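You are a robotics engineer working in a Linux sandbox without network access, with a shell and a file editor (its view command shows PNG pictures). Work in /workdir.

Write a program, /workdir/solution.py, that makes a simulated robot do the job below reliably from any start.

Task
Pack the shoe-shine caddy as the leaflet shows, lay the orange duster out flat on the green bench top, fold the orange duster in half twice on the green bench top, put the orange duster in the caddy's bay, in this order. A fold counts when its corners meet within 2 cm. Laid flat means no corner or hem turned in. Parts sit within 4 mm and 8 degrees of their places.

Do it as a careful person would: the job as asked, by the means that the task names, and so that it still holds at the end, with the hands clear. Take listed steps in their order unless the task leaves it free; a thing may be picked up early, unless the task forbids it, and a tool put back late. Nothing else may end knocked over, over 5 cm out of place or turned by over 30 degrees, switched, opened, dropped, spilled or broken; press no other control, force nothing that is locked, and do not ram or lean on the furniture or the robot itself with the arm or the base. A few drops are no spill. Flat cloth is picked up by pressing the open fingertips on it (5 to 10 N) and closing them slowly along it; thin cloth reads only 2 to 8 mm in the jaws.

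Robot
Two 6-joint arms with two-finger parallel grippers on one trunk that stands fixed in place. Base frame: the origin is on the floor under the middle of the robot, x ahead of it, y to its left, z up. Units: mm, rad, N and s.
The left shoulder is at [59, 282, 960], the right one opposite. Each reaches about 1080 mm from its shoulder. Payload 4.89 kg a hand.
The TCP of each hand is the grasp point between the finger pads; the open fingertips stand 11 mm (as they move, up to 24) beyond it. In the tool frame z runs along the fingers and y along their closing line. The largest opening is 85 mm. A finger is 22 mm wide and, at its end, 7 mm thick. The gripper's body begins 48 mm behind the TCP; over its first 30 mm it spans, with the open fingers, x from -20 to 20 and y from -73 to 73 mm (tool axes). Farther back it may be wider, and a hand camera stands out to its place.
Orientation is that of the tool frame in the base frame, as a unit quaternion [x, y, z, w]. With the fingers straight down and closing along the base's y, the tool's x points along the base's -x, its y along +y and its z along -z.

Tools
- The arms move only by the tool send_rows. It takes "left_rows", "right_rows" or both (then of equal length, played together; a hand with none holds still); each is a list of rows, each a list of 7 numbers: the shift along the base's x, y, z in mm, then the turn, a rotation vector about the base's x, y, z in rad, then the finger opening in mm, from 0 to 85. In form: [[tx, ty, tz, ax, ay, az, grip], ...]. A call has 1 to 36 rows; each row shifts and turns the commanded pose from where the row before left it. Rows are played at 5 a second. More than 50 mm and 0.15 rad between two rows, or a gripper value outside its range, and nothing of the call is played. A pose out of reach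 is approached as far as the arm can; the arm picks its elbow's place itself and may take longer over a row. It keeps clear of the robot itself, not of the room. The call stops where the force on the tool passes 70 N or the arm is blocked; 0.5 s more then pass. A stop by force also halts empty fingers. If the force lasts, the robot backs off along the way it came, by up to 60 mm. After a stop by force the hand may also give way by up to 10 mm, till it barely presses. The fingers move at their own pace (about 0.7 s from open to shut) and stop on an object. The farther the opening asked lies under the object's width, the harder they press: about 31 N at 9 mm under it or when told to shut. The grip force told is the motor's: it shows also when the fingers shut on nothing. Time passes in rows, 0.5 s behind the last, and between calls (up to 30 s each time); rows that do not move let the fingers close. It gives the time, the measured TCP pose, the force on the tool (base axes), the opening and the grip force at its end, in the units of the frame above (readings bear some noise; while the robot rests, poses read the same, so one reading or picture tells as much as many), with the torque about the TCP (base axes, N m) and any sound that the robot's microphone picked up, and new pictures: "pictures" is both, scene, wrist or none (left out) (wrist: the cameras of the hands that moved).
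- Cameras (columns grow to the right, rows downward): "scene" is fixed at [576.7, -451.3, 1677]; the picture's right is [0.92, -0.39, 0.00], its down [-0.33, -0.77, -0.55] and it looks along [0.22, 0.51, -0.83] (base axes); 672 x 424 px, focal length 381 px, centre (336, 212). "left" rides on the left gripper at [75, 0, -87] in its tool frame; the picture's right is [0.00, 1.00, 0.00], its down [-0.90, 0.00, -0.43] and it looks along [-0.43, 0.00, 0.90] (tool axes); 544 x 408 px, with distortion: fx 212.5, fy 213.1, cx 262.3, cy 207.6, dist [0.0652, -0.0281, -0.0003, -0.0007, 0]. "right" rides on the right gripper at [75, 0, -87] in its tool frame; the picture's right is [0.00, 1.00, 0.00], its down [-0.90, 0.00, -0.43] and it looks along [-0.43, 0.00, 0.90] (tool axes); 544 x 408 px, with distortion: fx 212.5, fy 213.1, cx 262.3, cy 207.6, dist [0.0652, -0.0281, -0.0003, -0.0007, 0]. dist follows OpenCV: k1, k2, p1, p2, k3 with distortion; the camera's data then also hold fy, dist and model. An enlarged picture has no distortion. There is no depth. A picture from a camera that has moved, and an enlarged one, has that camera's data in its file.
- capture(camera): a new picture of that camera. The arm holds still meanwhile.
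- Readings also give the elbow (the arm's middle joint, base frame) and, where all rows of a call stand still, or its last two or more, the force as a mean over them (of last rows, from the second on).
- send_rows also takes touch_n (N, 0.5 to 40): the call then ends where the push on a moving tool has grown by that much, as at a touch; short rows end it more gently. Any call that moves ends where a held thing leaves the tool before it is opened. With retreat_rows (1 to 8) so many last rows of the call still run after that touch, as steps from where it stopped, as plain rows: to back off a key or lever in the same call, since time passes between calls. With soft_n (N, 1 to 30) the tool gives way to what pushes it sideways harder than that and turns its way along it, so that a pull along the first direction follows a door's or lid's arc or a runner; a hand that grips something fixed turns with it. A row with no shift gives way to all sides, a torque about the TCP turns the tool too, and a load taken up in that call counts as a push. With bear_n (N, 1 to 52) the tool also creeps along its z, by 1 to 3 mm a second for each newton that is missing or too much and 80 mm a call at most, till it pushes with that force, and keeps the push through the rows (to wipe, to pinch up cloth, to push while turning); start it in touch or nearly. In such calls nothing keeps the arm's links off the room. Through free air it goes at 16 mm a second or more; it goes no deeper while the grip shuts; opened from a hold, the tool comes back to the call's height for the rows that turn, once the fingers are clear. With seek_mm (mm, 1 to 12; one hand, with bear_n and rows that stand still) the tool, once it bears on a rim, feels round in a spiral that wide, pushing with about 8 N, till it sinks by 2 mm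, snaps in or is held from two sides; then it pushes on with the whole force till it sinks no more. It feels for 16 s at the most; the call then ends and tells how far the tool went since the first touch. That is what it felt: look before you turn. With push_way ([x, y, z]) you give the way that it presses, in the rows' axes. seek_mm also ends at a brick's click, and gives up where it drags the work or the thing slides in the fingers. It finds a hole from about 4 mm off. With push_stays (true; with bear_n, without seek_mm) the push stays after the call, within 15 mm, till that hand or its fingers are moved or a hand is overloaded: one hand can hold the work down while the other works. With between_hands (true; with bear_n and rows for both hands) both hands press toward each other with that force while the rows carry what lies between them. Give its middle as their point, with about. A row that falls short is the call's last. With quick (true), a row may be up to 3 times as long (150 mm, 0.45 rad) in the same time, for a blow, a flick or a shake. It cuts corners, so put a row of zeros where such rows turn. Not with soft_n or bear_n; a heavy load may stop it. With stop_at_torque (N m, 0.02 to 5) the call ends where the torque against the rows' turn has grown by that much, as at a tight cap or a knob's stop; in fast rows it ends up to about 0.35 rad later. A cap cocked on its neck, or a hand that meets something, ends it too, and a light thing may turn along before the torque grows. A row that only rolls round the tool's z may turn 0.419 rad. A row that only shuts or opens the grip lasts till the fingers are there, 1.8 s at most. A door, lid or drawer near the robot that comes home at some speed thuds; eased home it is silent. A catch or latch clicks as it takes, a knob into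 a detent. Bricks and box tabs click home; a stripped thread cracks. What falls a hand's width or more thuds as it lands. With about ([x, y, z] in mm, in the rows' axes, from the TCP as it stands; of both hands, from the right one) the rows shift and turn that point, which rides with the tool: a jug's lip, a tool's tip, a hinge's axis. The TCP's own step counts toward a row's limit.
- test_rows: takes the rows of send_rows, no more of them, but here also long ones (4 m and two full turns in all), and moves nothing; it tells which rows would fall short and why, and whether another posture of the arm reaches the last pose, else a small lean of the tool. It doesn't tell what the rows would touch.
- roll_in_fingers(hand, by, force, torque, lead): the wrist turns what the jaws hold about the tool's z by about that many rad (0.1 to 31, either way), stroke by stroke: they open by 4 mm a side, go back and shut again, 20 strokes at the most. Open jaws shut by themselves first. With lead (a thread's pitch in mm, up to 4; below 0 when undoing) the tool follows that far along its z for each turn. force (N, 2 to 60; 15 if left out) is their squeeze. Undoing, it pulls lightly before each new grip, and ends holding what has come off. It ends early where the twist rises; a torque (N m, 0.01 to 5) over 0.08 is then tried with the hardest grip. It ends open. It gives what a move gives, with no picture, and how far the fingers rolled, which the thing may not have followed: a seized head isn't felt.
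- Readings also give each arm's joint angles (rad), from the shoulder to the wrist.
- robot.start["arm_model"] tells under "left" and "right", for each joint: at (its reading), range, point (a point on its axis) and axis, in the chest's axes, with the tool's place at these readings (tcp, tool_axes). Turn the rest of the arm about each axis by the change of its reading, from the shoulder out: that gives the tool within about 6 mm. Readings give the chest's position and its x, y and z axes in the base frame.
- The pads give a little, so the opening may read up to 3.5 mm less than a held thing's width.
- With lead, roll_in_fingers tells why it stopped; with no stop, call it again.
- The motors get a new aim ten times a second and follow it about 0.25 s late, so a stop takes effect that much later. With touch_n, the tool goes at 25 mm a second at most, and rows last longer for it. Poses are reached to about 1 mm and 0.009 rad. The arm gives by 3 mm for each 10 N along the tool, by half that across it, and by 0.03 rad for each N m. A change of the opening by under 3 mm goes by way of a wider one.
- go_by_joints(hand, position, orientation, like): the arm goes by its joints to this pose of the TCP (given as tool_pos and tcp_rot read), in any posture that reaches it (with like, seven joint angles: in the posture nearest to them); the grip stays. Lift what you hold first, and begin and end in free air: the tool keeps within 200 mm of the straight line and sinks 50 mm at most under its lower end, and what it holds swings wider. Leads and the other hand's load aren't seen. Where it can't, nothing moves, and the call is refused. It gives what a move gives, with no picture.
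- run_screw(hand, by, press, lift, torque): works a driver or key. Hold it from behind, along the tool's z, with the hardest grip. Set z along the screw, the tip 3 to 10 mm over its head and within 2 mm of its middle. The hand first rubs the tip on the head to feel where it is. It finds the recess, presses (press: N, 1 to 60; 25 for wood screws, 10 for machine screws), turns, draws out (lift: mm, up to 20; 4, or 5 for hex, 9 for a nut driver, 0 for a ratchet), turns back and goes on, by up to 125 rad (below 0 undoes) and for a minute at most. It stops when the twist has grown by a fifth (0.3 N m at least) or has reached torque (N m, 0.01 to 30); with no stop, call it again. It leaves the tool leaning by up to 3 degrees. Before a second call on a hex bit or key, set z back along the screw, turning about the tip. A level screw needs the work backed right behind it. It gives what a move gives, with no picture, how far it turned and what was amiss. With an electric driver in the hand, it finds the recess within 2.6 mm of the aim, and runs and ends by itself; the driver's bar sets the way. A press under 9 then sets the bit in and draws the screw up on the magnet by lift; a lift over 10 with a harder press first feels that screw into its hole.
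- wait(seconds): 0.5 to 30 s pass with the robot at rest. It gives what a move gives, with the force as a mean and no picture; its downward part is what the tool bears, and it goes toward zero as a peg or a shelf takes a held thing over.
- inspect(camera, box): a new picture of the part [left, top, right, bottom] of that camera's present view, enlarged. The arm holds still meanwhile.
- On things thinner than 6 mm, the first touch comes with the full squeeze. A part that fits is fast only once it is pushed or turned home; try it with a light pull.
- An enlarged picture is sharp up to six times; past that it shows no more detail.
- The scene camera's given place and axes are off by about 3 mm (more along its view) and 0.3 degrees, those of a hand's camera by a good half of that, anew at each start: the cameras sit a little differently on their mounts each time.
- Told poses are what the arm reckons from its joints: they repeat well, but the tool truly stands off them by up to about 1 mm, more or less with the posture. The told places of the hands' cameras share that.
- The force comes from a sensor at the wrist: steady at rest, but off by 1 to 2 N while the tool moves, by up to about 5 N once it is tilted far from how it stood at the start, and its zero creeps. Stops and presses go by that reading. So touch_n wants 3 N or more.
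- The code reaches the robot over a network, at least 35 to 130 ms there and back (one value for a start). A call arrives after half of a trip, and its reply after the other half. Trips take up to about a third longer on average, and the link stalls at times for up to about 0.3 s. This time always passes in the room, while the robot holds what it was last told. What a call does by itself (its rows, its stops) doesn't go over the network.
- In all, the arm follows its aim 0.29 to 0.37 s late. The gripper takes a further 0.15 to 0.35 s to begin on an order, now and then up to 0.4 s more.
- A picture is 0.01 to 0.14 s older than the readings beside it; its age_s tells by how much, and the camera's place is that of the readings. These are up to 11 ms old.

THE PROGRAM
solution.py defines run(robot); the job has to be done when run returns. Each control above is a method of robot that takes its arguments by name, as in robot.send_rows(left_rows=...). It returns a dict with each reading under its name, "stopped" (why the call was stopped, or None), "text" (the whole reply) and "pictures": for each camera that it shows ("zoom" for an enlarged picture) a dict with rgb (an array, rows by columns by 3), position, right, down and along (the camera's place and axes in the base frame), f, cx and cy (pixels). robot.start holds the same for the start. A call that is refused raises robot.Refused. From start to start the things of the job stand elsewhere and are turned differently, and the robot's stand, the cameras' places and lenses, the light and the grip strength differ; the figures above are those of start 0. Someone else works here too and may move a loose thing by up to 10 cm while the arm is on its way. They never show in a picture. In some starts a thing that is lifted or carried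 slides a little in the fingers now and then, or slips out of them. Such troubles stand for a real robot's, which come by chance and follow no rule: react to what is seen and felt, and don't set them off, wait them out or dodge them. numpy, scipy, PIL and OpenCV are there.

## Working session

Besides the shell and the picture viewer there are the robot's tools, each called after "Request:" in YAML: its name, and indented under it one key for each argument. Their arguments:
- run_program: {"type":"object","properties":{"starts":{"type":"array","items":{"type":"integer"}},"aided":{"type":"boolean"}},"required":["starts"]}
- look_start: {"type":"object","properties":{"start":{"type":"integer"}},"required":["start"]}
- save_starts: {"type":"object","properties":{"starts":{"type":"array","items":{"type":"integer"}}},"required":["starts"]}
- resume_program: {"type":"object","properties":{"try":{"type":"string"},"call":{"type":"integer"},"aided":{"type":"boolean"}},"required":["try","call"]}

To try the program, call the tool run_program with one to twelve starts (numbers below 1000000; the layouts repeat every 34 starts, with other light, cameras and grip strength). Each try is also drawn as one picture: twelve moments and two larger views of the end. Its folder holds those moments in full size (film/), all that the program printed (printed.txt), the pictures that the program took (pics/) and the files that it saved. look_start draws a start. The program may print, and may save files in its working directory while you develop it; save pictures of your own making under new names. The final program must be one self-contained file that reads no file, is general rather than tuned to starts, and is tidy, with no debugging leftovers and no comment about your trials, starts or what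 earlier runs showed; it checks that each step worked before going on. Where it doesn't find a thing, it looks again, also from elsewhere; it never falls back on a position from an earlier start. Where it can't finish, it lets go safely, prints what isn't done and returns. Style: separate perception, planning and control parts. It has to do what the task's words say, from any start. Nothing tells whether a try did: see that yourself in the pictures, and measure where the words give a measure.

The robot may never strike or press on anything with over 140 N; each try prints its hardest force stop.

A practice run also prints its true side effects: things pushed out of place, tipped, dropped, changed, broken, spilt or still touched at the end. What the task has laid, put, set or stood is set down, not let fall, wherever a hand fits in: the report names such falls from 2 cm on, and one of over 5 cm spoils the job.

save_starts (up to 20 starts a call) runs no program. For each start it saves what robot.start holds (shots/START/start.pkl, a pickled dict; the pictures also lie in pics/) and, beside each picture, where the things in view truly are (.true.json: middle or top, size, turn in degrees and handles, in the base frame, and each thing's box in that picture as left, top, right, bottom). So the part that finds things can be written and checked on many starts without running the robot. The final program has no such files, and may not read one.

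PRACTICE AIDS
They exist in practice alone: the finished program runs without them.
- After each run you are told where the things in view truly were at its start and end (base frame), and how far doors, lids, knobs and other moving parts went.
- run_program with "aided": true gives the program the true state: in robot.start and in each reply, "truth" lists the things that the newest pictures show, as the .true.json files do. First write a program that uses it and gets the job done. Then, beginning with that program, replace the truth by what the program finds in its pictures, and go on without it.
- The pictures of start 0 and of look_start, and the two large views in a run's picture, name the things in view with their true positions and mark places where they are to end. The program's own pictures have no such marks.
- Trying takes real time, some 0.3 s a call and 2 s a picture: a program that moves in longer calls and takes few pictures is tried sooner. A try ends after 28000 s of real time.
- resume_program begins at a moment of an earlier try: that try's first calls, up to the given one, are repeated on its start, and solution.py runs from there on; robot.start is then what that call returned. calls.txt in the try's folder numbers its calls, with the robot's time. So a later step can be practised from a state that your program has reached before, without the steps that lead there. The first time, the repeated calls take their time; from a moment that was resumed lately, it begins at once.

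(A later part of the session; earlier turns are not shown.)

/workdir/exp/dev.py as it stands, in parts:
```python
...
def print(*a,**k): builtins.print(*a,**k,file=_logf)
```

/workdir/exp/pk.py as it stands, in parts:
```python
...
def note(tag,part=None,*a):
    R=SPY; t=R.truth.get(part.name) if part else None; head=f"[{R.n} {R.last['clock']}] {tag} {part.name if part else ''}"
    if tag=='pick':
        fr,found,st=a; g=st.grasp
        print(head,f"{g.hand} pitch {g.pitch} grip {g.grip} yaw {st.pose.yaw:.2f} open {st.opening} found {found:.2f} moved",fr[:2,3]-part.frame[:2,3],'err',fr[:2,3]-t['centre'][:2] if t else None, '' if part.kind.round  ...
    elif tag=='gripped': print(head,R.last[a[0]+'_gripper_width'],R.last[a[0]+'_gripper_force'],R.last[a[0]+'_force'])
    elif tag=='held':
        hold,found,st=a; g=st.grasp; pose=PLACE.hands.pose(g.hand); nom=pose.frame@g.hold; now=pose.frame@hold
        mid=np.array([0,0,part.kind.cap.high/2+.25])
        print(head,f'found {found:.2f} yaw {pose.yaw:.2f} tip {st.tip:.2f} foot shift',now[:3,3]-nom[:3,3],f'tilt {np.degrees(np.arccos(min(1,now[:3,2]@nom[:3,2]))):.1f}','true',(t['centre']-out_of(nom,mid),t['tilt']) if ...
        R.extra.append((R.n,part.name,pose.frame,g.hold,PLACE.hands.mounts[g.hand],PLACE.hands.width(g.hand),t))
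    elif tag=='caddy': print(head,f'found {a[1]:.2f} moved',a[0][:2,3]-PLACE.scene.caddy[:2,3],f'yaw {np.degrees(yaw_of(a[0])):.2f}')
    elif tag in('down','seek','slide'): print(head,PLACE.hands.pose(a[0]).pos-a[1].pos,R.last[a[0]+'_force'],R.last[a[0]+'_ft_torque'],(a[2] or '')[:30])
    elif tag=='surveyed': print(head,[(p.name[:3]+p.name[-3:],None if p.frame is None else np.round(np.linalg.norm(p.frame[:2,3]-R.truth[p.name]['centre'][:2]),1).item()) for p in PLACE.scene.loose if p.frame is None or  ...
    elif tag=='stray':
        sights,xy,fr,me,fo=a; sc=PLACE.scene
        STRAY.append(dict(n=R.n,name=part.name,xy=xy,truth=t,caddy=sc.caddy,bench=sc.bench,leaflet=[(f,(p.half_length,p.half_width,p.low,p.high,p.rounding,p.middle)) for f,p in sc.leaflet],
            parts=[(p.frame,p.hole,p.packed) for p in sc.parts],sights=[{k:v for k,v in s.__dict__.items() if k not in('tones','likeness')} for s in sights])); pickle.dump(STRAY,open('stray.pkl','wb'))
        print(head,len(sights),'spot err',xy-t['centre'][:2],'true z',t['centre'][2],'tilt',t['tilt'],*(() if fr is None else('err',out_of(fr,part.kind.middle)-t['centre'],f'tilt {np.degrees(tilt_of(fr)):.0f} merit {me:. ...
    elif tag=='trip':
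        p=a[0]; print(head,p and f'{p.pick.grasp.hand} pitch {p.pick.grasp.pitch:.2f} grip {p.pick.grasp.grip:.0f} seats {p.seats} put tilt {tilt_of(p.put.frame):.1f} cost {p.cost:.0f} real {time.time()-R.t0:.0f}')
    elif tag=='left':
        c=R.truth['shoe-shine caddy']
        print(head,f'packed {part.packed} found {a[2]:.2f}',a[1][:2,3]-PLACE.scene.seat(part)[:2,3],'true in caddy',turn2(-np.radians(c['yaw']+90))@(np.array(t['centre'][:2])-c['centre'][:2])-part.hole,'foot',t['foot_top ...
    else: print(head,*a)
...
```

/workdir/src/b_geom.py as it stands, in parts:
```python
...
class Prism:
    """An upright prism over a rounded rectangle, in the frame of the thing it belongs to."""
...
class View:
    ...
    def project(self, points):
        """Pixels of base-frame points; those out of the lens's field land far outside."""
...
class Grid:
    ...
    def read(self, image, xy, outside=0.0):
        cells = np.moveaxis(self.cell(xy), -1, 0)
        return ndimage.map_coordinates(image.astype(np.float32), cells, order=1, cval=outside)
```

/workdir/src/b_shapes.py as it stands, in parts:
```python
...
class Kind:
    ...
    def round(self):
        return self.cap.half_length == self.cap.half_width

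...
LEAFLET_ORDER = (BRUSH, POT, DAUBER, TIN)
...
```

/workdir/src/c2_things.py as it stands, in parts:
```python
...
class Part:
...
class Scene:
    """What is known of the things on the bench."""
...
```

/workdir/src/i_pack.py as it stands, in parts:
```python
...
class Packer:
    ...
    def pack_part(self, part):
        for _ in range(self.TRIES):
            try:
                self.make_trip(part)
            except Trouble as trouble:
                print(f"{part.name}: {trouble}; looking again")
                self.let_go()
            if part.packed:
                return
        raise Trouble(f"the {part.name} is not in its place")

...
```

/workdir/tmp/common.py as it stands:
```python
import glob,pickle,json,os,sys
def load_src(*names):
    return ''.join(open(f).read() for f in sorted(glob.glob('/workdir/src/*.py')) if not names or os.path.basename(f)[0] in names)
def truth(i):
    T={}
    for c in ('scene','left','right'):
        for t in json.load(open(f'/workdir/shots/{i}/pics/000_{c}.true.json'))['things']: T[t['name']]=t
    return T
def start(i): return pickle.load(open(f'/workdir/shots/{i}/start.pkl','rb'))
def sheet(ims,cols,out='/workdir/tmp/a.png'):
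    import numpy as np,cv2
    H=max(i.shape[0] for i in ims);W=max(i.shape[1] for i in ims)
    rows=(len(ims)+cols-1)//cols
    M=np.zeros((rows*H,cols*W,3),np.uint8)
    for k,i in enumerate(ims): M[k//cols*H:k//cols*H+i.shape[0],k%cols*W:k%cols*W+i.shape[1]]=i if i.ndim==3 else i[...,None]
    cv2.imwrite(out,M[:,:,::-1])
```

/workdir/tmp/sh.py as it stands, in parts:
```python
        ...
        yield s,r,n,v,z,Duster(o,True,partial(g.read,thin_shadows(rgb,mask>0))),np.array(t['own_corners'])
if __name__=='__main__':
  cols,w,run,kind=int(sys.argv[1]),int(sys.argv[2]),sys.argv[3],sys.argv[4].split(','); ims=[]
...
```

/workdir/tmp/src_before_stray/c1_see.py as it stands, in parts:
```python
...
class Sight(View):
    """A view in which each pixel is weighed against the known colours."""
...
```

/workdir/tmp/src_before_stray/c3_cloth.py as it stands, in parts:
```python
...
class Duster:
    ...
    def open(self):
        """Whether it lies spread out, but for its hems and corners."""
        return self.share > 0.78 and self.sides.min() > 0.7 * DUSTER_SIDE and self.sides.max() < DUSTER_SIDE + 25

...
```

Request:
run_program:
  starts: [1,2,3,38,5,40,7,43,10,13,14,15]
  aided: true

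```text
start 1: the program ran to its end; ended at 952 s after 446 calls; force stops 0; side effects: none; picture: runs/089_start1/film.png
truly, at the start (base frame, mm): black wax tin middle [677.0, -275.0, 753.0], turned 169.0 degrees; brown wax tin middle [339.0, -584.0, 753.0], turned 58.0 degrees; cream wax tin middle [659.0, -384.0, 753.0], turned 124.0 degrees; black dauber middle [540.0, -263.0, 768.0], turned -1.0 degrees; brown dauber middle [447.0, -262.0, 768.0], turned -107.0 degrees; cream dauber middle [614.0, -275.0, 768.0], turned 22.0 degrees; blue cream pot middle [555.0, -454.0, 763.0], turned -143.0 degrees; red cream pot middle [333.0, -419.0, 763.0], turned -132.0 degrees; black buffing brush middle [359.0, -297.0, 758.0], turned 46.0 degrees; brown buffing brush middle [423.0, -402.0, 758.0], turned 7.0 degrees; orange duster middle [448.0, 146.0, 758.0], its own corners [[555.0, 169.0, 784.0], [494.0, 78.0, 742.0], [459.0, 98.0, 761.0], [400.0, 259.0, 747.0]], 30% lying open; green bench top top [630.0, 0.0, 740.0], turned -90.0 degrees; caddy's bay top [402.0, -110.0, 752.0], turned -90.0 degrees; shoe-shine caddy middle [495.0, -110.0, 758.0], turned -90.0 degrees; leaflet middle [841.0, -80.0, 873.0], turned -87.0 degrees
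truly, at the end (base frame, mm): black wax tin middle [529.0, -38.0, 765.0], turned 124.0 degrees; brown wax tin middle [271.0, -416.0, 753.0], turned 15.0 degrees; cream wax tin middle [529.0, -182.0, 765.0], turned 124.0 degrees; black dauber middle [596.0, -70.0, 780.0], turned 8.0 degrees; brown dauber middle [597.0, -110.0, 780.0], turned -107.0 degrees; cream dauber middle [597.0, -150.0, 780.0], turned 24.0 degrees; blue cream pot middle [598.0, -22.0, 775.0], turned -101.0 degrees; red cream pot middle [598.0, -196.0, 775.0], turned -131.0 degrees; black buffing brush middle [324.0, -328.0, 755.0], turned 48.0 degrees; brown buffing brush middle [653.0, -165.0, 770.0], turned 90.0 degrees; orange duster middle [448.0, 146.0, 758.0], its own corners [[555.0, 169.0, 784.0], [494.0, 78.0, 742.0], [459.0, 98.0, 761.0], [400.0, 259.0, 747.0]], 30% lying open; green bench top top [630.0, 0.0, 740.0], turned -90.0 degrees; caddy's bay top [402.0, -110.0, 752.0], turned -90.0 degrees; shoe-shine caddy middle [495.0, -110.0, 758.0], turned -90.0 degrees; leaflet middle [841.0, -80.0, 873.0], turned -87.0 degrees

start 2: the program ran to its end; ended at 1387 s after 607 calls; force stops 0; side effects: none; picture: runs/089_start2/film.png
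truly, at the start (base frame, mm): black wax tin middle [794.0, -361.0, 753.0], turned -137.0 degrees; brown wax tin middle [656.0, -253.0, 753.0], turned -10.0 degrees; cream wax tin middle [1048.0, -280.0, 753.0], turned -107.0 degrees; black dauber middle [892.0, -260.0, 768.0], turned 122.0 degrees; brown dauber middle [695.0, -320.0, 768.0], turned 143.0 degrees; cream dauber middle [676.0, -435.0, 768.0], turned 160.0 degrees; blue cream pot middle [750.0, -489.0, 763.0], turned -116.0 degrees; red cream pot middle [625.0, -330.0, 763.0], turned 87.0 degrees; black buffing brush middle [774.0, -265.0, 758.0], turned 3.0 degrees; brown buffing brush middle [920.0, -412.0, 758.0], turned 37.0 degrees; orange duster middle [789.0, 240.0, 755.0], its own corners [[868.0, 308.0, 745.0], [863.0, 229.0, 741.0], [800.0, 120.0, 774.0], [672.0, 299.0, 745.0]], 37% lying open; green bench top top [930.0, 100.0, 740.0], turned -90.0 degrees; caddy's bay top [702.0, -10.0, 752.0], turned -90.0 degrees; shoe-shine caddy middle [795.0, -10.0, 758.0], turned -90.0 degrees
truly, at the end (base frame, mm): black wax tin middle [770.0, -376.0, 753.0], turned 32.0 degrees; brown wax tin middle [741.0, -173.0, 753.0], turned 38.0 degrees; cream wax tin middle [840.0, -79.0, 765.0], turned 34.0 degrees; black dauber middle [907.0, 32.0, 780.0], turned 134.0 degrees; brown dauber middle [706.0, -221.0, 752.0], turned -54.0 degrees; cream dauber middle [881.0, -78.0, 791.0], turned 152.0 degrees; blue cream pot middle [908.0, 80.0, 775.0], turned -122.0 degrees; red cream pot middle [908.0, -94.0, 775.0], turned 87.0 degrees; black buffing brush middle [961.0, 49.0, 770.0], turned -89.0 degrees; brown buffing brush middle [963.0, -62.0, 770.0], turned 90.0 degrees; orange duster middle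 [788.0, 235.0, 755.0], its own corners [[871.0, 304.0, 761.0], [862.0, 227.0, 742.0], [803.0, 113.0, 768.0], [675.0, 300.0, 745.0]], 38% lying open; green bench top top [930.0, 100.0, 740.0], turned -90.0 degrees; caddy's bay top [712.0, -8.0, 752.0], turned -89.0 degrees; shoe-shine caddy middle [805.0, -7.0, 758.0], turned -89.0 degrees; leaflet middle [1124.0, 19.0, 873.0], turned -98.0 degrees

start 3: the program ran to its end; ended at 1060 s after 486 calls; force stops 0; side effects: none; picture: runs/089_start3/film.png
truly, at the start (base frame, mm): black wax tin middle [530.0, -331.0, 753.0], turned -113.0 degrees; brown wax tin middle [490.0, -243.0, 753.0], turned -152.0 degrees; cream wax tin middle [780.0, -351.0, 753.0], turned -39.0 degrees; black dauber middle [510.0, -400.0, 768.0], turned -33.0 degrees; brown dauber middle [599.0, -345.0, 768.0], turned 76.0 degrees; cream dauber middle [649.0, -280.0, 768.0], turned -24.0 degrees; blue cream pot middle [874.0, -359.0, 763.0], turned 9.0 degrees; red cream pot middle [531.0, -493.0, 763.0], turned 97.0 degrees; black buffing brush middle [811.0, -261.0, 758.0], turned 173.0 degrees; brown buffing brush middle [662.0, -496.0, 758.0], turned 102.0 degrees; orange duster middle [575.0, 273.0, 760.0], its own corners [[664.0, 312.0, 752.0], [645.0, 230.0, 742.0], [611.0, 241.0, 766.0], [478.0, 357.0, 741.0]], 28% lying open; green bench top top [780.0, 50.0, 740.0], turned -90.0 degrees; caddy's bay top [552.0, -60.0, 752.0], turned -90.0 degrees; shoe-shine caddy middle [645.0, -60.0, 758.0], turned -90.0 degrees
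truly, at the end (base frame, mm): black wax tin middle [679.0, 13.0, 765.0], turned -113.0 degrees; brown wax tin middle [517.0, -210.0, 753.0], turned -171.0 degrees; cream wax tin middle [474.0, -498.0, 753.0], turned 34.0 degrees; black dauber middle [689.0, -169.0, 775.0], turned -90.0 degrees; brown dauber middle [747.0, -60.0, 780.0], turned 76.0 degrees; cream dauber middle [747.0, -100.0, 780.0], turned -24.0 degrees; blue cream pot middle [747.0, 28.0, 775.0], turned 9.0 degrees; red cream pot middle [747.0, -144.0, 775.0], turned 98.0 degrees; black buffing brush middle [777.0, -223.0, 755.0], turned 144.0 degrees; brown buffing brush middle [743.0, -276.0, 755.0], turned 110.0 degrees; orange duster middle [575.0, 273.0, 760.0], its own corners [[664.0, 312.0, 752.0], [645.0, 230.0, 742.0], [611.0, 241.0, 766.0], [478.0, 357.0, 741.0]], 28% lying open; green bench top top [780.0, 50.0, 740.0], turned -90.0 degrees; caddy's bay top [552.0, -60.0, 752.0], turned -90.0 degrees; shoe-shine caddy middle [645.0, -60.0, 758.0], turned -90.0 degrees

start 38: the program ran to its end; ended at 1172 s after 474 calls; force stops 0; side effects: none; picture: runs/089_start38/film.png
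truly, at the start (base frame, mm): black wax tin middle [537.0, -234.0, 753.0], turned -76.0 degrees; brown wax tin middle [432.0, -182.0, 753.0], turned -95.0 degrees; cream wax tin middle [706.0, -188.0, 753.0], turned -79.0 degrees; black dauber middle [473.0, -276.0, 768.0], turned 114.0 degrees; brown dauber middle [429.0, -257.0, 768.0], turned 0.0 degrees; cream dauber middle [871.0, -229.0, 768.0], turned 145.0 degrees; blue cream pot middle [538.0, -308.0, 763.0], turned 33.0 degrees; red cream pot middle [456.0, -363.0, 763.0], turned -6.0 degrees; black buffing brush middle [798.0, -309.0, 758.0], turned -176.0 degrees; brown buffing brush middle [572.0, -427.0, 758.0], turned 36.0 degrees; orange duster middle [626.0, 339.0, 758.0], its own corners [[654.0, 450.0, 741.0], [696.0, 309.0, 748.0], [659.0, 290.0, 766.0], [533.0, 413.0, 746.0]], 30% lying open; green bench top top [730.0, 100.0, 740.0], turned -90.0 degrees; caddy's bay top [502.0, -10.0, 752.0], turned -90.0 degrees; shoe-shine caddy middle [595.0, -10.0, 758.0], turned -90.0 degrees; leaflet middle [926.0, 59.0, 873.0], turned -85.0 degrees
truly, at the end (base frame, mm): black wax tin middle [554.0, -185.0, 753.0], turned -79.0 degrees; brown wax tin middle [558.0, -85.0, 765.0], turned -114.0 degrees; cream wax tin middle [628.0, -82.0, 765.0], turned -86.0 degrees; black dauber middle [697.0, 30.0, 780.0], turned 114.0 degrees; brown dauber middle [697.0, -10.0, 780.0], turned 1.0 degrees; cream dauber middle [697.0, -50.0, 780.0], turned 145.0 degrees; blue cream pot middle [697.0, 78.0, 775.0], turned 33.0 degrees; red cream pot middle [696.0, -97.0, 775.0], turned -4.0 degrees; black buffing brush middle [781.0, -215.0, 755.0], turned -157.0 degrees; brown buffing brush middle [753.0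, -65.0, 770.0], turned 90.0 degrees; orange duster middle [623.0, 340.0, 756.0], its own corners [[654.0, 450.0, 741.0], [696.0, 310.0, 749.0], [650.0, 309.0, 765.0], [533.0, 415.0, 747.0]], 31% lying open; green bench top top [730.0, 100.0, 740.0], turned -90.0 degrees; caddy's bay top [502.0, -10.0, 752.0], turned -90.0 degrees; shoe-shine caddy middle [595.0, -10.0, 758.0], turned -90.0 degrees; leaflet middle [926.0, 59.0, 873.0], turned -85.0 degrees

start 5: the program ran to its end; ended at 1626 s after 922 calls; force stops 0; side effects: none; picture: runs/089_start5/film.png
truly, at the start (base frame, mm): black wax tin middle [740.0, -289.0, 753.0], turned 111.0 degrees; brown wax tin middle [632.0, -232.0, 753.0], turned 25.0 degrees; cream wax tin middle [612.0, -493.0, 753.0], turned 99.0 degrees; black dauber middle [674.0, -336.0, 768.0], turned 60.0 degrees; brown dauber middle [764.0, -492.0, 768.0], turned -91.0 degrees; cream dauber middle [735.0, -379.0, 768.0], turned -154.0 degrees; blue cream pot middle [852.0, -232.0, 763.0], turned 149.0 degrees; red cream pot middle [542.0, -401.0, 763.0], turned -84.0 degrees; black buffing brush middle [618.0, -370.0, 758.0], turned -85.0 degrees; brown buffing brush middle [945.0, -427.0, 758.0], turned 100.0 degrees; orange duster middle [729.0, 315.0, 752.0], its own corners [[827.0, 405.0, 741.0], [786.0, 268.0, 741.0], [663.0, 199.0, 750.0], [670.0, 431.0, 745.0]], 44% lying open; green bench top top [880.0, 50.0, 740.0], turned -90.0 degrees; caddy's bay top [652.0, -60.0, 752.0], turned -90.0 degrees; shoe-shine caddy middle [745.0, -60.0, 758.0], turned -90.0 degrees
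truly, at the end (base frame, mm): black wax tin middle [802.0, -134.0, 778.0], turned 74.0 degrees; brown wax tin middle [810.0, -23.0, 776.0], turned -113.0 degrees; cream wax tin middle [639.0, -44.0, 765.0], turned 80.0 degrees; black dauber middle [848.0, -19.0, 780.0], turned 120.0 degrees; brown dauber middle [849.0, -61.0, 780.0], turned -81.0 degrees; cream dauber middle [846.0, -107.0, 775.0], turned 136.0 degrees; blue cream pot middle [848.0, 25.0, 775.0], turned 149.0 degrees; red cream pot middle [848.0, -146.0, 775.0], turned -83.0 degrees; black buffing brush middle [901.0, -5.0, 770.0], turned -90.0 degrees; brown buffing brush middle [956.0, -227.0, 755.0], turned 113.0 degrees; orange duster middle [729.0, 315.0, 752.0], its own corners [[827.0, 405.0, 741.0], [786.0, 268.0, 741.0], [663.0, 199.0, 750.0], [670.0, 431.0, 745.0]], 44% lying open; green bench top top [880.0, 50.0, 740.0], turned -90.0 degrees; caddy's bay top [652.0, -60.0, 752.0], turned -90.0 degrees; leaflet middle [1066.0, -19.0, 873.0], turned -88.0 degrees; shoe-shine caddy middle [745.0, -60.0, 758.0], turned -90.0 degrees

start 40: the program ran to its end; ended at 1508 s after 824 calls; force stops 0; side effects: none; picture: runs/089_start40/film.png
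truly, at the start (base frame, mm): black wax tin middle [541.0, -407.0, 753.0], turned 0.0 degrees; brown wax tin middle [321.0, -197.0, 753.0], turned -96.0 degrees; cream wax tin middle [453.0, -200.0, 753.0], turned 91.0 degrees; black dauber middle [378.0, -348.0, 768.0], turned -117.0 degrees; brown dauber middle [462.0, -143.0, 768.0], turned 77.0 degrees; cream dauber middle [437.0, -319.0, 768.0], turned -94.0 degrees; blue cream pot middle [248.0, -230.0, 763.0], turned 117.0 degrees; red cream pot middle [378.0, -288.0, 763.0], turned 116.0 degrees; black buffing brush middle [673.0, -194.0, 758.0], turned -9.0 degrees; brown buffing brush middle [601.0, -296.0, 758.0], turned 10.0 degrees; orange duster middle [396.0, 398.0, 759.0], its own corners [[453.0, 488.0, 749.0], [436.0, 341.0, 742.0], [419.0, 346.0, 741.0], [329.0, 493.0, 741.0]], 26% lying open; green bench top top [580.0, 150.0, 740.0], turned -90.0 degrees; caddy's bay top [352.0, 40.0, 752.0], turned -90.0 degrees; leaflet middle [798.0, 158.0, 873.0], turned -91.0 degrees; shoe-shine caddy middle [445.0, 40.0, 758.0], turned -90.0 degrees
truly, at the end (base frame, mm): black wax tin middle [480.0, 112.0, 765.0], turned 30.0 degrees; brown wax tin middle [479.0, 40.0, 765.0], turned -96.0 degrees; cream wax tin middle [415.0, -300.0, 753.0], turned 12.0 degrees; black dauber middle [523.0, 37.0, 791.0], turned -117.0 degrees; brown dauber middle [534.0, -150.0, 768.0], turned 82.0 degrees; cream dauber middle [449.0, -151.0, 752.0], turned -100.0 degrees; blue cream pot middle [547.0, 126.0, 775.0], turned 119.0 degrees; red cream pot middle [545.0, -47.0, 775.0], turned 124.0 degrees; black buffing brush middle [602.0, 95.0, 770.0], turned -90.0 degrees; brown buffing brush middle [602.0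, -15.0, 770.0], turned 90.0 degrees; orange duster middle [396.0, 398.0, 759.0], its own corners [[453.0, 488.0, 749.0], [436.0, 341.0, 742.0], [419.0, 346.0, 741.0], [329.0, 493.0, 741.0]], 26% lying open; green bench top top [580.0, 150.0, 740.0], turned -90.0 degrees; caddy's bay top [352.0, 40.0, 752.0], turned -90.0 degrees; shoe-shine caddy middle [445.0, 40.0, 758.0], turned -90.0 degrees

start 7: the program ran to its end; ended at 1028 s after 474 calls; force stops 0; side effects: none; picture: runs/089_start7/film.png
truly, at the start (base frame, mm): black wax tin middle [837.0, -463.0, 753.0], turned -159.0 degrees; brown wax tin middle [562.0, -348.0, 753.0], turned -112.0 degrees; cream wax tin middle [734.0, -258.0, 753.0], turned 116.0 degrees; black dauber middle [832.0, -368.0, 768.0], turned 126.0 degrees; brown dauber middle [544.0, -481.0, 768.0], turned -160.0 degrees; cream dauber middle [617.0, -239.0, 768.0], turned 125.0 degrees; blue cream pot middle [700.0, -456.0, 763.0], turned 93.0 degrees; red cream pot middle [538.0, -425.0, 763.0], turned 82.0 degrees; black buffing brush middle [820.0, -282.0, 758.0], turned -72.0 degrees; brown buffing brush middle [895.0, -339.0, 758.0], turned -90.0 degrees; orange duster middle [666.0, 179.0, 759.0], its own corners [[754.0, 207.0, 745.0], [728.0, 145.0, 742.0], [691.0, 134.0, 754.0], [583.0, 270.0, 750.0]], 30% lying open; green bench top top [830.0, 50.0, 740.0], turned -90.0 degrees; caddy's bay top [602.0, -60.0, 752.0], turned -90.0 degrees; shoe-shine caddy middle [695.0, -60.0, 758.0], turned -90.0 degrees
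truly, at the end (base frame, mm): black wax tin middle [722.0, 10.0, 765.0], turned -159.0 degrees; brown wax tin middle [739.0, -133.0, 773.0], turned -139.0 degrees; cream wax tin middle [534.0, -97.0, 765.0], turned 41.0 degrees; black dauber middle [788.0, -22.0, 780.0], turned 97.0 degrees; brown dauber middle [948.0, -357.0, 752.0], turned -158.0 degrees; cream dauber middle [788.0, -103.0, 780.0], turned 125.0 degrees; blue cream pot middle [788.0, 25.0, 775.0], turned 95.0 degrees; red cream pot middle [789.0, -147.0, 775.0], turned 82.0 degrees; black buffing brush middle [842.0, -8.0, 770.0], turned -90.0 degrees; brown buffing brush middle [843.0, -116.0, 770.0], turned -90.0 degrees; orange duster middle [662.0, 180.0, 756.0], its own corners [[698.0, 285.0, 769.0], [729.0, 143.0, 742.0], [691.0, 132.0, 757.0], [583.0, 269.0, 748.0]], 34% lying open; green bench top top [830.0, 50.0, 740.0], turned -90.0 degrees; caddy's bay top [592.0, -63.0, 752.0], turned -90.0 degrees; shoe-shine caddy middle [685.0, -63.0, 758.0], turned -90.0 degrees

start 43: the program ran to its end; ended at 2033 s after 1009 calls; force stops 0; side effects: none; picture: runs/089_start43/film.png
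truly, at the start (base frame, mm): black wax tin middle [546.0, -185.0, 753.0], turned -19.0 degrees; brown wax tin middle [401.0, -226.0, 753.0], turned -3.0 degrees; cream wax tin middle [392.0, -349.0, 753.0], turned -175.0 degrees; black dauber middle [556.0, -292.0, 768.0], turned -146.0 degrees; brown dauber middle [363.0, -470.0, 768.0], turned 45.0 degrees; cream dauber middle [355.0, -418.0, 768.0], turned 136.0 degrees; blue cream pot middle [501.0, -452.0, 763.0], turned -22.0 degrees; red cream pot middle [304.0, -349.0, 763.0], turned -15.0 degrees; black buffing brush middle [659.0, -194.0, 758.0], turned 90.0 degrees; brown buffing brush middle [658.0, -369.0, 758.0], turned 150.0 degrees; orange duster middle [512.0, 252.0, 758.0], its own corners [[578.0, 350.0, 768.0], [575.0, 195.0, 741.0], [539.0, 190.0, 741.0], [408.0, 297.0, 755.0]], 29% lying open; green bench top top [630.0, 100.0, 740.0], turned -90.0 degrees; caddy's bay top [402.0, -10.0, 752.0], turned -90.0 degrees; shoe-shine caddy middle [495.0, -10.0, 758.0], turned -90.0 degrees; leaflet middle [839.0, -85.0, 873.0], turned -80.0 degrees
truly, at the end (base frame, mm): black wax tin middle [519.0, -61.0, 776.0], turned -90.0 degrees; brown wax tin middle [430.0, -215.0, 753.0], turned -62.0 degrees; cream wax tin middle [525.0, -232.0, 753.0], turned -170.0 degrees; black dauber middle [611.0, -41.0, 775.0], turned -145.0 degrees; brown dauber middle [508.0, -101.0, 777.0], turned 15.0 degrees; cream dauber middle [524.0, -350.0, 768.0], turned 105.0 degrees; blue cream pot middle [598.0, 76.0, 775.0], turned 49.0 degrees; red cream pot middle [597.0, -95.0, 775.0], turned -27.0 degrees; black buffing brush middle [652.0, 45.0, 770.0], turned 90.0 degrees; brown buffing brush middle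 [654.0, -64.0, 771.0], turned -90.0 degrees; orange duster middle [511.0, 252.0, 754.0], its own corners [[580.0, 352.0, 765.0], [576.0, 194.0, 742.0], [556.0, 188.0, 741.0], [402.0, 290.0, 751.0]], 30% lying open; green bench top top [630.0, 100.0, 740.0], turned -90.0 degrees; caddy's bay top [402.0, -10.0, 752.0], turned -90.0 degrees; shoe-shine caddy middle [495.0, -10.0, 758.0], turned -90.0 degrees; leaflet middle [842.0, -84.0, 873.0], turned -81.0 degrees

start 10: the program ran to its end; ended at 1077 s after 594 calls; force stops 0; side effects: none; picture: runs/089_start10/film.png
truly, at the start (base frame, mm): black wax tin middle [805.0, -442.0, 753.0], turned 154.0 degrees; brown wax tin middle [693.0, -393.0, 753.0], turned 144.0 degrees; cream wax tin middle [698.0, -171.0, 753.0], turned 87.0 degrees; black dauber middle [673.0, -299.0, 768.0], turned 36.0 degrees; brown dauber middle [613.0, -183.0, 768.0], turned 88.0 degrees; cream dauber middle [884.0, -366.0, 768.0], turned 140.0 degrees; blue cream pot middle [558.0, -225.0, 763.0], turned -58.0 degrees; red cream pot middle [620.0, -315.0, 763.0], turned -85.0 degrees; black buffing brush middle [796.0, -203.0, 758.0], turned -148.0 degrees; brown buffing brush middle [771.0, -303.0, 758.0], turned -15.0 degrees; orange duster middle [632.0, 310.0, 759.0], its own corners [[712.0, 373.0, 754.0], [700.0, 288.0, 753.0], [634.0, 184.0, 744.0], [522.0, 362.0, 748.0]], 34% lying open; green bench top top [830.0, 100.0, 740.0], turned -90.0 degrees; caddy's bay top [602.0, -10.0, 752.0], turned -90.0 degrees; shoe-shine caddy middle [695.0, -10.0, 758.0], turned -90.0 degrees
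truly, at the end (base frame, mm): black wax tin middle [729.0, 62.0, 765.0], turned 155.0 degrees; brown wax tin middle [602.0, 23.0, 765.0], turned 84.0 degrees; cream wax tin middle [729.0, -83.0, 765.0], turned 116.0 degrees; black dauber middle [797.0, 30.0, 780.0], turned 37.0 degrees; brown dauber middle [798.0, -9.0, 780.0], turned 77.0 degrees; cream dauber middle [797.0, -50.0, 780.0], turned 118.0 degrees; blue cream pot middle [798.0, 76.0, 775.0], turned -58.0 degrees; red cream pot middle [798.0, -95.0, 775.0], turned -85.0 degrees; black buffing brush middle [852.0, 44.0, 770.0], turned -90.0 degrees; brown buffing brush middle [852.0, -65.0, 770.0], turned -90.0 degrees; orange duster middle [630.0, 310.0, 759.0], its own corners [[712.0, 373.0, 754.0], [700.0, 288.0, 753.0], [620.0, 183.0, 741.0], [521.0, 362.0, 748.0]], 33% lying open; green bench top top [830.0, 100.0, 740.0], turned -90.0 degrees; caddy's bay top [602.0, -10.0, 752.0], turned -90.0 degrees; shoe-shine caddy middle [695.0, -10.0, 758.0], turned -90.0 degrees; leaflet middle [1044.0, -35.0, 873.0], turned -85.0 degrees

start 13: the program ran to its end; ended at 1318 s after 664 calls; force stops 0; side effects: none; picture: runs/089_start13/film.png
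truly, at the start (base frame, mm): black wax tin middle [998.0, -140.0, 753.0], turned 164.0 degrees; brown wax tin middle [629.0, -208.0, 753.0], turned 65.0 degrees; cream wax tin middle [742.0, -139.0, 753.0], turned -25.0 degrees; black dauber middle [685.0, -322.0, 768.0], turned 161.0 degrees; brown dauber middle [775.0, -295.0, 768.0], turned -158.0 degrees; cream dauber middle [640.0, -319.0, 768.0], turned -84.0 degrees; blue cream pot middle [735.0, -218.0, 763.0], turned -39.0 degrees; red cream pot middle [829.0, -398.0, 763.0], turned -79.0 degrees; black buffing brush middle [816.0, -186.0, 758.0], turned -84.0 degrees; brown buffing brush middle [636.0, -122.0, 758.0], turned 4.0 degrees; orange duster middle [786.0, 364.0, 753.0], its own corners [[884.0, 463.0, 741.0], [845.0, 318.0, 741.0], [694.0, 244.0, 741.0], [721.0, 478.0, 748.0]], 46% lying open; green bench top top [930.0, 150.0, 740.0], turned -90.0 degrees; caddy's bay top [702.0, 40.0, 752.0], turned -90.0 degrees; shoe-shine caddy middle [795.0, 40.0, 758.0], turned -90.0 degrees
truly, at the end (base frame, mm): black wax tin middle [909.0, -255.0, 766.0], turned 2.0 degrees; brown wax tin middle [620.0, -202.0, 753.0], turned 116.0 degrees; cream wax tin middle [744.0, 119.0, 777.0], turned -103.0 degrees; black dauber middle [906.0, 112.0, 780.0], turned -164.0 degrees; brown dauber middle [909.0, 72.0, 780.0], turned -153.0 degrees; cream dauber middle [914.0, 35.0, 780.0], turned -76.0 degrees; blue cream pot middle [902.0, 158.0, 775.0], turned -159.0 degrees; red cream pot middle [708.0, 92.0, 775.0], turned -90.0 degrees; black buffing brush middle [959.0, 132.0, 770.0], turned -85.0 degrees; brown buffing brush middle [863.0, 0.0, 778.0], turned 19.0 degrees; orange duster middle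 [786.0, 364.0, 753.0], its own corners [[884.0, 463.0, 741.0], [845.0, 318.0, 741.0], [694.0, 244.0, 741.0], [721.0, 478.0, 748.0]], 46% lying open; green bench top top [930.0, 150.0, 740.0], turned -90.0 degrees; caddy's bay top [715.0, 57.0, 752.0], turned -85.0 degrees; shoe-shine caddy middle [808.0, 65.0, 758.0], turned -85.0 degrees

start 14: the program ran to its end; ended at 1205 s after 531 calls; force stops 0; side effects: none; picture: runs/089_start14/film.png
truly, at the start (base frame, mm): black wax tin middle [772.0, -452.0, 753.0], turned 7.0 degrees; brown wax tin middle [766.0, -220.0, 753.0], turned 71.0 degrees; cream wax tin middle [607.0, -198.0, 753.0], turned 31.0 degrees; black dauber middle [727.0, -289.0, 768.0], turned -101.0 degrees; brown dauber middle [872.0, -284.0, 768.0], turned -83.0 degrees; cream dauber middle [853.0, -212.0, 768.0], turned -161.0 degrees; blue cream pot middle [654.0, -440.0, 763.0], turned -34.0 degrees; red cream pot middle [626.0, -353.0, 763.0], turned -97.0 degrees; black buffing brush middle [611.0, -279.0, 758.0], turned -179.0 degrees; brown buffing brush middle [828.0, -356.0, 758.0], turned 14.0 degrees; orange duster middle [736.0, 262.0, 757.0], its own corners [[823.0, 265.0, 753.0], [790.0, 205.0, 742.0], [697.0, 152.0, 743.0], [683.0, 374.0, 747.0]], 36% lying open; green bench top top [880.0, 100.0, 740.0], turned -90.0 degrees; caddy's bay top [652.0, -10.0, 752.0], turned -90.0 degrees; shoe-shine caddy middle [745.0, -10.0, 758.0], turned -90.0 degrees
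truly, at the end (base frame, mm): brown wax tin middle [779.0, -12.0, 765.0], turned 81.0 degrees; cream wax tin middle [627.0, -351.0, 753.0], turned 94.0 degrees; black dauber middle [846.0, 29.0, 780.0], turned -141.0 degrees; brown dauber middle [847.0, -10.0, 780.0], turned -82.0 degrees; cream dauber middle [847.0, -49.0, 780.0], turned -163.0 degrees; blue cream pot middle [848.0, 76.0, 775.0], turned -37.0 degrees; red cream pot middle [848.0, -97.0, 775.0], turned -106.0 degrees; black buffing brush middle [903.0, 46.0, 770.0], turned -90.0 degrees; brown buffing brush middle [903.0, -66.0, 770.0], turned 90.0 degrees; orange duster middle [743.0, 256.0, 754.0], its own corners [[808.0, 347.0, 758.0], [797.0, 203.0, 742.0], [714.0, 143.0, 741.0], [660.0, 355.0, 748.0]], 40% lying open; green bench top top [880.0, 100.0, 740.0], turned -90.0 degrees; caddy's bay top [652.0, -10.0, 752.0], turned -90.0 degrees; shoe-shine caddy middle [745.0, -10.0, 758.0], turned -90.0 degrees

start 15: the program ran to its end; ended at 1088 s after 508 calls; force stops 0; side effects: none; picture: runs/089_start15/film.png
truly, at the start (base frame, mm): black wax tin middle [737.0, -232.0, 753.0], turned -19.0 degrees; brown wax tin middle [638.0, -289.0, 753.0], turned 107.0 degrees; cream wax tin middle [814.0, -286.0, 753.0], turned -89.0 degrees; black dauber middle [644.0, -436.0, 768.0], turned 63.0 degrees; brown dauber middle [648.0, -372.0, 768.0], turned -61.0 degrees; cream dauber middle [984.0, -460.0, 768.0], turned 103.0 degrees; blue cream pot middle [908.0, -227.0, 763.0], turned 168.0 degrees; red cream pot middle [695.0, -553.0, 763.0], turned 102.0 degrees; black buffing brush middle [951.0, -338.0, 758.0], turned -75.0 degrees; brown buffing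 brush middle [844.0, -462.0, 758.0], turned 89.0 degrees; orange duster middle [743.0, 287.0, 753.0], its own corners [[778.0, 412.0, 741.0], [821.0, 262.0, 742.0], [766.0, 180.0, 781.0], [632.0, 358.0, 743.0]], 42% lying open; green bench top top [930.0, 50.0, 740.0], turned -90.0 degrees; caddy's bay top [702.0, -60.0, 752.0], turned -90.0 degrees; shoe-shine caddy middle [795.0, -60.0, 758.0], turned -90.0 degrees
truly, at the end (base frame, mm): black wax tin middle [828.0, 11.0, 765.0], turned -49.0 degrees; brown wax tin middle [830.0, -60.0, 765.0], turned 108.0 degrees; cream wax tin middle [662.0, -23.0, 765.0], turned 57.0 degrees; black dauber middle [676.0, -248.0, 752.0], turned 77.0 degrees; brown dauber middle [897.0, -60.0, 780.0], turned -61.0 degrees; cream dauber middle [898.0, -100.0, 780.0], turned 154.0 degrees; blue cream pot middle [897.0, 27.0, 775.0], turned -38.0 degrees; red cream pot middle [898.0, -146.0, 775.0], turned 49.0 degrees; black buffing brush middle [814.0, -113.0, 784.0], turned 135.0 degrees; brown buffing brush middle [953.0, -114.0, 770.0], turned 90.0 degrees; orange duster middle [743.0, 287.0, 753.0], its own corners [[778.0, 412.0, 741.0], [821.0, 262.0, 742.0], [766.0, 180.0, 781.0], [632.0, 358.0, 743.0]], 42% lying open; green bench top top [930.0, 50.0, 740.0], turned -90.0 degrees; caddy's bay top [702.0, -60.0, 752.0], turned -90.0 degrees; shoe-shine caddy middle [795.0, -60.0, 758.0], turned -90.0 degrees
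```

```bash
cd /workdir; for s in 1 2 3 38 7 10; do echo "== $s"; grep -h "DROP\|stray\|SKIPPED\|looking again\|trouble" runs/089_start$s/dev.txt | sed 's/buffing //; s/cream pot/pot/; s/wax //; s/; looking again//; s/^\[\([0-9]*\) [0-9.]*\]/\1/; s/spot err/s/' | cut -c1-135 | awk '{k=$0; sub(/^[0-9]+ /,"",k); if(seen[substr(k,1,22)]++<2) print}' | head -26; done
```

```text
== 1
31 trouble black brush it slipped out of the fingers
black brush: it slipped out of the fingers
40 stray black brush 3 s [ 3.8 -2.6] true z 755.0 tilt 90 err [ 4.  -5.2  6.3] tilt 25 merit 1.50 found 0.73
black brush: the jaws did not close on it
63 stray black brush 3 s [ 3.4 -2.1] true z 755.0 tilt 90 err [ 2.5 -3.5  4.8] tilt 16 merit 1.56 found 0.66
black brush: the fingers met something on the way down
black brush: no way to move it
black brush: the jaws did not close on it
black brush: no way to move it
SKIPPED the black brush is not in its place
DROP blue pot [  77.9 -155.7  121.6]
127 trouble blue pot it slipped out of the fingers
blue pot: it slipped out of the fingers
136 stray blue pot 3 s [-8.5 17.3] true z 758.0 tilt 90 err [-0.2 -1.4 -0.4] tilt 94 merit 1.60 found 0.70
DROP black dauber [ 74.3 -55.6 130.6]
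191 trouble black dauber it slipped out of the fingers
black dauber: it slipped out of the fingers
200 stray black dauber 3 s [ 2.1 11.6] true z 752.0 tilt 90 err [ 0.6 -0.5 -1.3] tilt 90 merit 1.05 found 0.68
DROP cream dauber [ 110.  -101.   142.7]
253 trouble cream dauber it slipped out of the fingers
cream dauber: it slipped out of the fingers
261 stray cream dauber 3 s [-179.1  222.1] true z 752.0 tilt 90 err [-226.5  170.     6.5] tilt 6 merit 0.00 found 0.81
267 stray cream dauber 3 s [-170.8  179.6] true z 752.0 tilt 90 err [-225.3  196.1   -9.3] tilt 18 merit 0.08 found 0.69
DROP brown tin [ -79.7 -283.9  110.3]
338 trouble brown tin it slipped out of the fingers
brown tin: it slipped out of the fingers
== 2
DROP black brush [ 82.8 -58.6 126.2]
39 trouble black brush it slipped out of the fingers
black brush: it slipped out of the fingers
49 stray black brush 3 s [ 3.9 -4.5] true z 773.0 tilt 22 err [-1.6  2.2 -2.8] tilt 22 merit 1.46 found 0.79
DROP blue pot [  38.5 -140.2  124.4]
107 trouble blue pot it slipped out of the fingers
blue pot: it slipped out of the fingers
116 stray blue pot 3 s [-0.7 -1.3] true z 763.0 tilt 0 err [-1.5  1.5 -0.9] tilt 1 merit 1.21 found 0.80
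DROP brown dauber [ -26.7 -195.1  131.9]
162 trouble brown dauber it slipped out of the fingers
brown dauber: it slipped out of the fingers
171 stray brown dauber 3 s [-111.4  158.4] true z 752.0 tilt 90 err [-94.4 136.9  63.7] tilt 137 merit 0.33 found 0.70
brown dauber: the jaws did not close on it
188 stray brown dauber 3 s [ 34.3 358.1] true z 752.0 tilt 90 err [-13.5 379.4  55.4] tilt 113 merit 1.01 found 0.65
brown dauber: it is not where it was
brown dauber: the jaws did not close on it
SKIPPED the brown dauber is not in its place
DROP cream dauber [100.8 -42.4 132.4]
278 trouble cream dauber it slipped out of the fingers
cream dauber: it slipped out of the fingers
287 stray cream dauber 3 s [ 34.8 129.3] true z 791.0 tilt 0 err [ 16.6 114.   19.3] tilt 158 merit 0.08 found 0.63
323 stray cream dauber 2 s [ 384.1 -380.9] true z 791.0 tilt 0 err [ 305.1 -367.8   33.2] tilt 89 merit 1.88 found 0.74
cream dauber: no way to move it
331 stray cream dauber 3 s [ 381.8 -349.3] true z 791.0 tilt 0 err [ 307.7 -354.6   33.4] tilt 88 merit 1.25 found 0.72
cream dauber: no way to move it
345 stray cream dauber 2 s [ 383.9 -380.5] true z 791.0 tilt 0 err [ 305.9 -367.8   33. ] tilt 89 merit 1.89 found 0.74
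== 3
DROP black brush [159.8 -73.  114.3]
34 trouble black brush it slipped out of the fingers
black brush: it slipped out of the fingers
43 stray black brush 3 s [-0.5  2.7] true z 755.0 tilt 90 err [0.6 1.6 0.5] tilt 73 merit 1.51 found 0.81
black brush: no way to move it
51 stray black brush 3 s [-1.  -0.1] true z 755.0 tilt 90 err [0.3 1.7 0.6] tilt 74 merit 1.57 found 0.80
black brush: no way to move it
black brush: the jaws did not close on it
SKIPPED the black brush is not in its place
DROP brown brush [ 139.6 -102.2  114.6]
94 trouble brown brush it slipped out of the fingers
brown brush: it slipped out of the fingers
103 stray brown brush 3 s [1.1 0.5] true z 755.0 tilt 90 err [ 0.6 -1.3 -1.1] tilt 10 merit 1.31 found 0.69
brown brush: the jaws did not close on it
119 stray brown brush 3 s [-1.  -0.2] true z 755.0 tilt 90 err [-1.   1.1 -1. ] tilt 90 merit 1.40 found 0.79
brown brush: no way to move it
brown brush: no way to move it
SKIPPED the brown brush is not in its place
DROP black dauber [ 57.4 -31.3 130.3]
189 trouble black dauber it slipped out of the fingers
black dauber: it slipped out of the fingers
198 stray black dauber 3 s [ 86.4 -47.8] true z 775.0 tilt 90 err [ 80.4 -48.2  -0.5] tilt 103 merit 1.49 found 0.67
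black dauber: it is not where it was
209 stray black dauber 3 s [ 87.4 -51.1] true z 775.0 tilt 90 err [ 80.6 -47.8   0.2] tilt 101 merit 1.48 found 0.72
black dauber: it is not where it was
black dauber: the fingers met something on the way down
== 38
DROP black brush [ 184.6 -165.5  114.5]
34 trouble black brush it slipped out of the fingers
black brush: it slipped out of the fingers
43 stray black brush 3 s [ 1.7 -0.9] true z 755.0 tilt 90 err [ 1.2 -0.7  0.3] tilt 85 merit 1.79 found 0.71
black brush: no way to move it
51 stray black brush 3 s [ 1.7 -1.1] true z 755.0 tilt 90 err [ 1.2 -0.8 -0.1] tilt 85 merit 1.82 found 0.66
black brush: no way to move it
SKIPPED the black brush is not in its place
DROP brown brush [  93.  -183.9  113.6]
84 trouble brown brush it slipped out of the fingers
brown brush: it slipped out of the fingers
93 stray brown brush 3 s [ 1.1 -2.3] true z 758.0 tilt 0 err [ 0.7 -0.4 -2.8] tilt 2 merit 1.29 found 0.73
DROP brown tin [ 15.1 -17.  110.5]
206 trouble brown tin it slipped out of the fingers
brown tin: it slipped out of the fingers
215 stray brown tin 3 s [ 71.1 396.4] true z 765.0 tilt 0 err [ 43.  397.6  42.7] tilt 139 merit 1.57 found 0.59
brown tin: the jaws did not close on it
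237 stray brown tin 3 s [-10.  467.2] true z 765.0 tilt 0 err [-12.5 447.3   8.1] tilt 140 merit 1.88 found 0.61
brown tin: the jaws did not close on it
254 stray brown tin 3 s [ -8.5 445.8] true z 765.0 tilt 0 err [ 42.  410.3  26.1] tilt 168 merit 1.81 found 0.66
271 stray brown tin 3 s [-12.4 458.8] true z 765.0 tilt 0 err [ 41.9 417.2  33.4] tilt 52 merit 1.70 found 0.61
SKIPPED the brown tin is not in its place
DROP black tin [ -19.6 -100.2  110.5]
309 trouble black tin it slipped out of the fingers
black tin: it slipped out of the fingers
318 stray black tin 3 s [219.1 -28.5] true z 753.0 tilt 0 err [205.8 -43.8  -0.8] tilt 102 merit 2.58 found 0.67
== 7
DROP black brush [156.2  51.3 121.3]
34 trouble black brush it slipped out of the fingers
black brush: it slipped out of the fingers
43 stray black brush 3 s [ 10.6 -32.3] true z 781.0 tilt 0 err [ 1.6  1.8 -3.9] tilt 3 merit 0.50 found 0.92
DROP blue pot [ 82.1  -9.3 121.4]
85 trouble blue pot it slipped out of the fingers
blue pot: it slipped out of the fingers
94 stray blue pot 3 s [ 4.2 -4.2] true z 786.0 tilt 0 err [-0.5  0.8 -1.8] tilt 1 merit 1.20 found 0.86
DROP black dauber [ 118.8 -133.8  130.4]
137 trouble black dauber it slipped out of the fingers
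black dauber: it slipped out of the fingers
146 stray black dauber 3 s [ 2.7 13.6] true z 752.0 tilt 90 err [ 0.5  1.9 -2. ] tilt 85 merit 0.96 found 0.77
DROP brown dauber [ -75.4 -294.4  130.6]
184 trouble brown dauber it slipped out of the fingers
brown dauber: it slipped out of the fingers
193 stray brown dauber 3 s [-1.3 11.1] true z 752.0 tilt 90 err [ 0.2  1.6 -1.6] tilt 87 merit 1.00 found 0.86
204 trouble brown dauber it slipped out of the fingers
brown dauber: it slipped out of the fingers
213 stray brown dauber 3 s [-140.2  202.1] true z 752.0 tilt 90 err [-136.9  195.8   19.7] tilt 96 merit 0.30 found 0.62
brown dauber: no way to move it
brown dauber: no way to move it
SKIPPED the brown dauber is not in its place
DROP brown tin [ 35.5  -0.7 110.9]
264 trouble brown tin it slipped out of the fingers
brown tin: it slipped out of the fingers
273 stray brown tin 3 s [-22.4 321.4] true z 774.0 tilt 157 err [-71.  304.    2.3] tilt 151 merit 2.44 found 0.62
== 10
DROP black brush [144.4  -1.3 116.6]
32 trouble black brush it slipped out of the fingers
black brush: it slipped out of the fingers
41 stray black brush 3 s [3.4 0. ] true z 781.0 tilt 0 err [ 0.4 -0.9 -2.5] tilt 2 merit 1.37 found 0.93
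DROP brown dauber [ 71.2 -28.9 130.7]
134 trouble brown dauber it slipped out of the fingers
brown dauber: it slipped out of the fingers
143 stray brown dauber 3 s [11.3 -3. ] true z 780.0 tilt 43 err [ 0.7 -1.5 -1.5] tilt 42 merit 0.66 found 0.81
DROP cream dauber [109.3 -66.  142.7]
182 trouble cream dauber it slipped out of the fingers
cream dauber: it slipped out of the fingers
190 stray cream dauber 3 s [ 3.8 13.9] true z 752.0 tilt 90 err [ 0.3 -0.5 -1.1] tilt 88 merit 0.79 found 0.78
DROP brown tin [ 34.1  -0.1 110.8]
227 trouble brown tin it slipped out of the fingers
brown tin: it slipped out of the fingers
236 stray brown tin 3 s [-115.6  253.2] true z 776.0 tilt 0 err [-146.6  283.8    2.9] tilt 4 merit 1.32 found 0.59
brown tin: the jaws did not close on it
260 stray brown tin 3 s [-9.1 -8.6] true z 776.0 tilt 0 err [ 0.  -2.   1.9] tilt 154 merit 1.91 found 0.65
DROP black tin [ 37.6  73.1 112.8]
318 trouble black tin it slipped out of the fingers
black tin: it slipped out of the fingers
357 stray black tin 2 s [ 442.9 -326.6] true z 765.0 tilt 0 err [ 497.1 -323.1  -40.1] tilt 40 merit 0.04 found 0.66
365 stray black tin 2 s [ 216.2 -651.1] true z 765.0 tilt 0 err [ 153.5 -681.6  -28.6] tilt 122 merit 0.03 found 0.70
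388 stray black tin 3 s [  0.9 -75.2] true z 765.0 tilt 0 err [ -0.1 -70.8  -2.4] tilt 175 merit 0.45 found 0.69
black tin: not to be seen
black tin: not to be seen
```

```bash
cd /workdir/tmp; cat > sy.py <<'E'
from common import *
import time
exec(load_src())
np.set_printoptions(precision=1,suppress=True,linewidth=200)
def note(*a): pass
def mk_sight(d):
    s=Sight.__new__(Sight); s.__dict__.update(d); return s
def load(runs='089'):
    out=[]
    for f in sorted(glob.glob(f'/workdir/runs/{runs}_start*/stray.pkl')):
        for e in pickle.load(open(f,'rb')): e['run']=f.split('/')[-2]; out.append(e)
    return out
ALL=[(k,c) for k in LEAFLET_ORDER for c in k.colours]
def scene_for(e):
    """the scene of a record; parts that the harness skipped are put back where they truly are, as far as known"""
    names=[f'{c} {k.name}' for k,c in ALL]
    txt=open(f"/workdir/runs/{e['run']}/dev.txt").read(); txt=txt[:txt.index(f"[{e['n']} ")]
    gone=[n for n in names if f'SKIPPED the {n} ' in txt]; kc=[x for x,n in zip(ALL,names) if n not in gone]
    sc=Scene([Part(k,c,fr,h,packed=p) for (k,c),(fr,h,p) in zip(kc,e['parts'])],e['caddy'],e['bench'],[(f,Prism(*p)) for f,p in e['leaflet']])
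    return sc,[p for p in sc.parts if p.name==e['name']][0],gone
def crop(s,m,R=60,N=150):
    px=s.project(np.array(m,float)[None])[0]; Q=R*s.focal[0]/np.linalg.norm(m-s.origin); M=np.float32([[N/2/Q,0,N/2-px[0]*N/2/Q],[0,N/2/Q,N/2-px[1]*N/2/Q]]); return cv2.warpAffine(s.rgb,M,(N,N),flags=cv2.INTER_AREA),M
if __name__=='__main__':
    E=load(); seen=set(); G=[]
    for e in E:
        key=(e['run'],e['name'],tuple(np.round(np.array(e['truth']['centre'])/6)))
        if np.linalg.norm(e['xy']-e['truth']['centre'][:2])<42 and key not in seen and len(e['sights'])>1: seen.add(key); G.append(e)
    B=[e for e in E if np.linalg.norm(e['xy']-e['truth']['centre'][:2])>60 and len(e['sights'])>1]; seen=set(); B2=[]
    for e in B:
        key=(e['run'],e['name'],tuple(np.round(e['xy']/80)))
        if key not in seen: seen.add(key); B2.append(e)
    print(len(E),len(G),len(B2)); pickle.dump(G,open('good.pkl','wb')); pickle.dump(B2,open('bad.pkl','wb'))
    ims=[]
    for i,e in enumerate(G):
        im,_=crop(mk_sight(e['sights'][0]),np.array(e['truth']['centre']),58,130); cv2.putText(im,f"{i} t{e['truth']['tilt']}",(2,12),0,.4,(255,255,0)); ims.append(im)
    sheet(ims,12)
E
python3 sy.py
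```

```text
272 93 67
```

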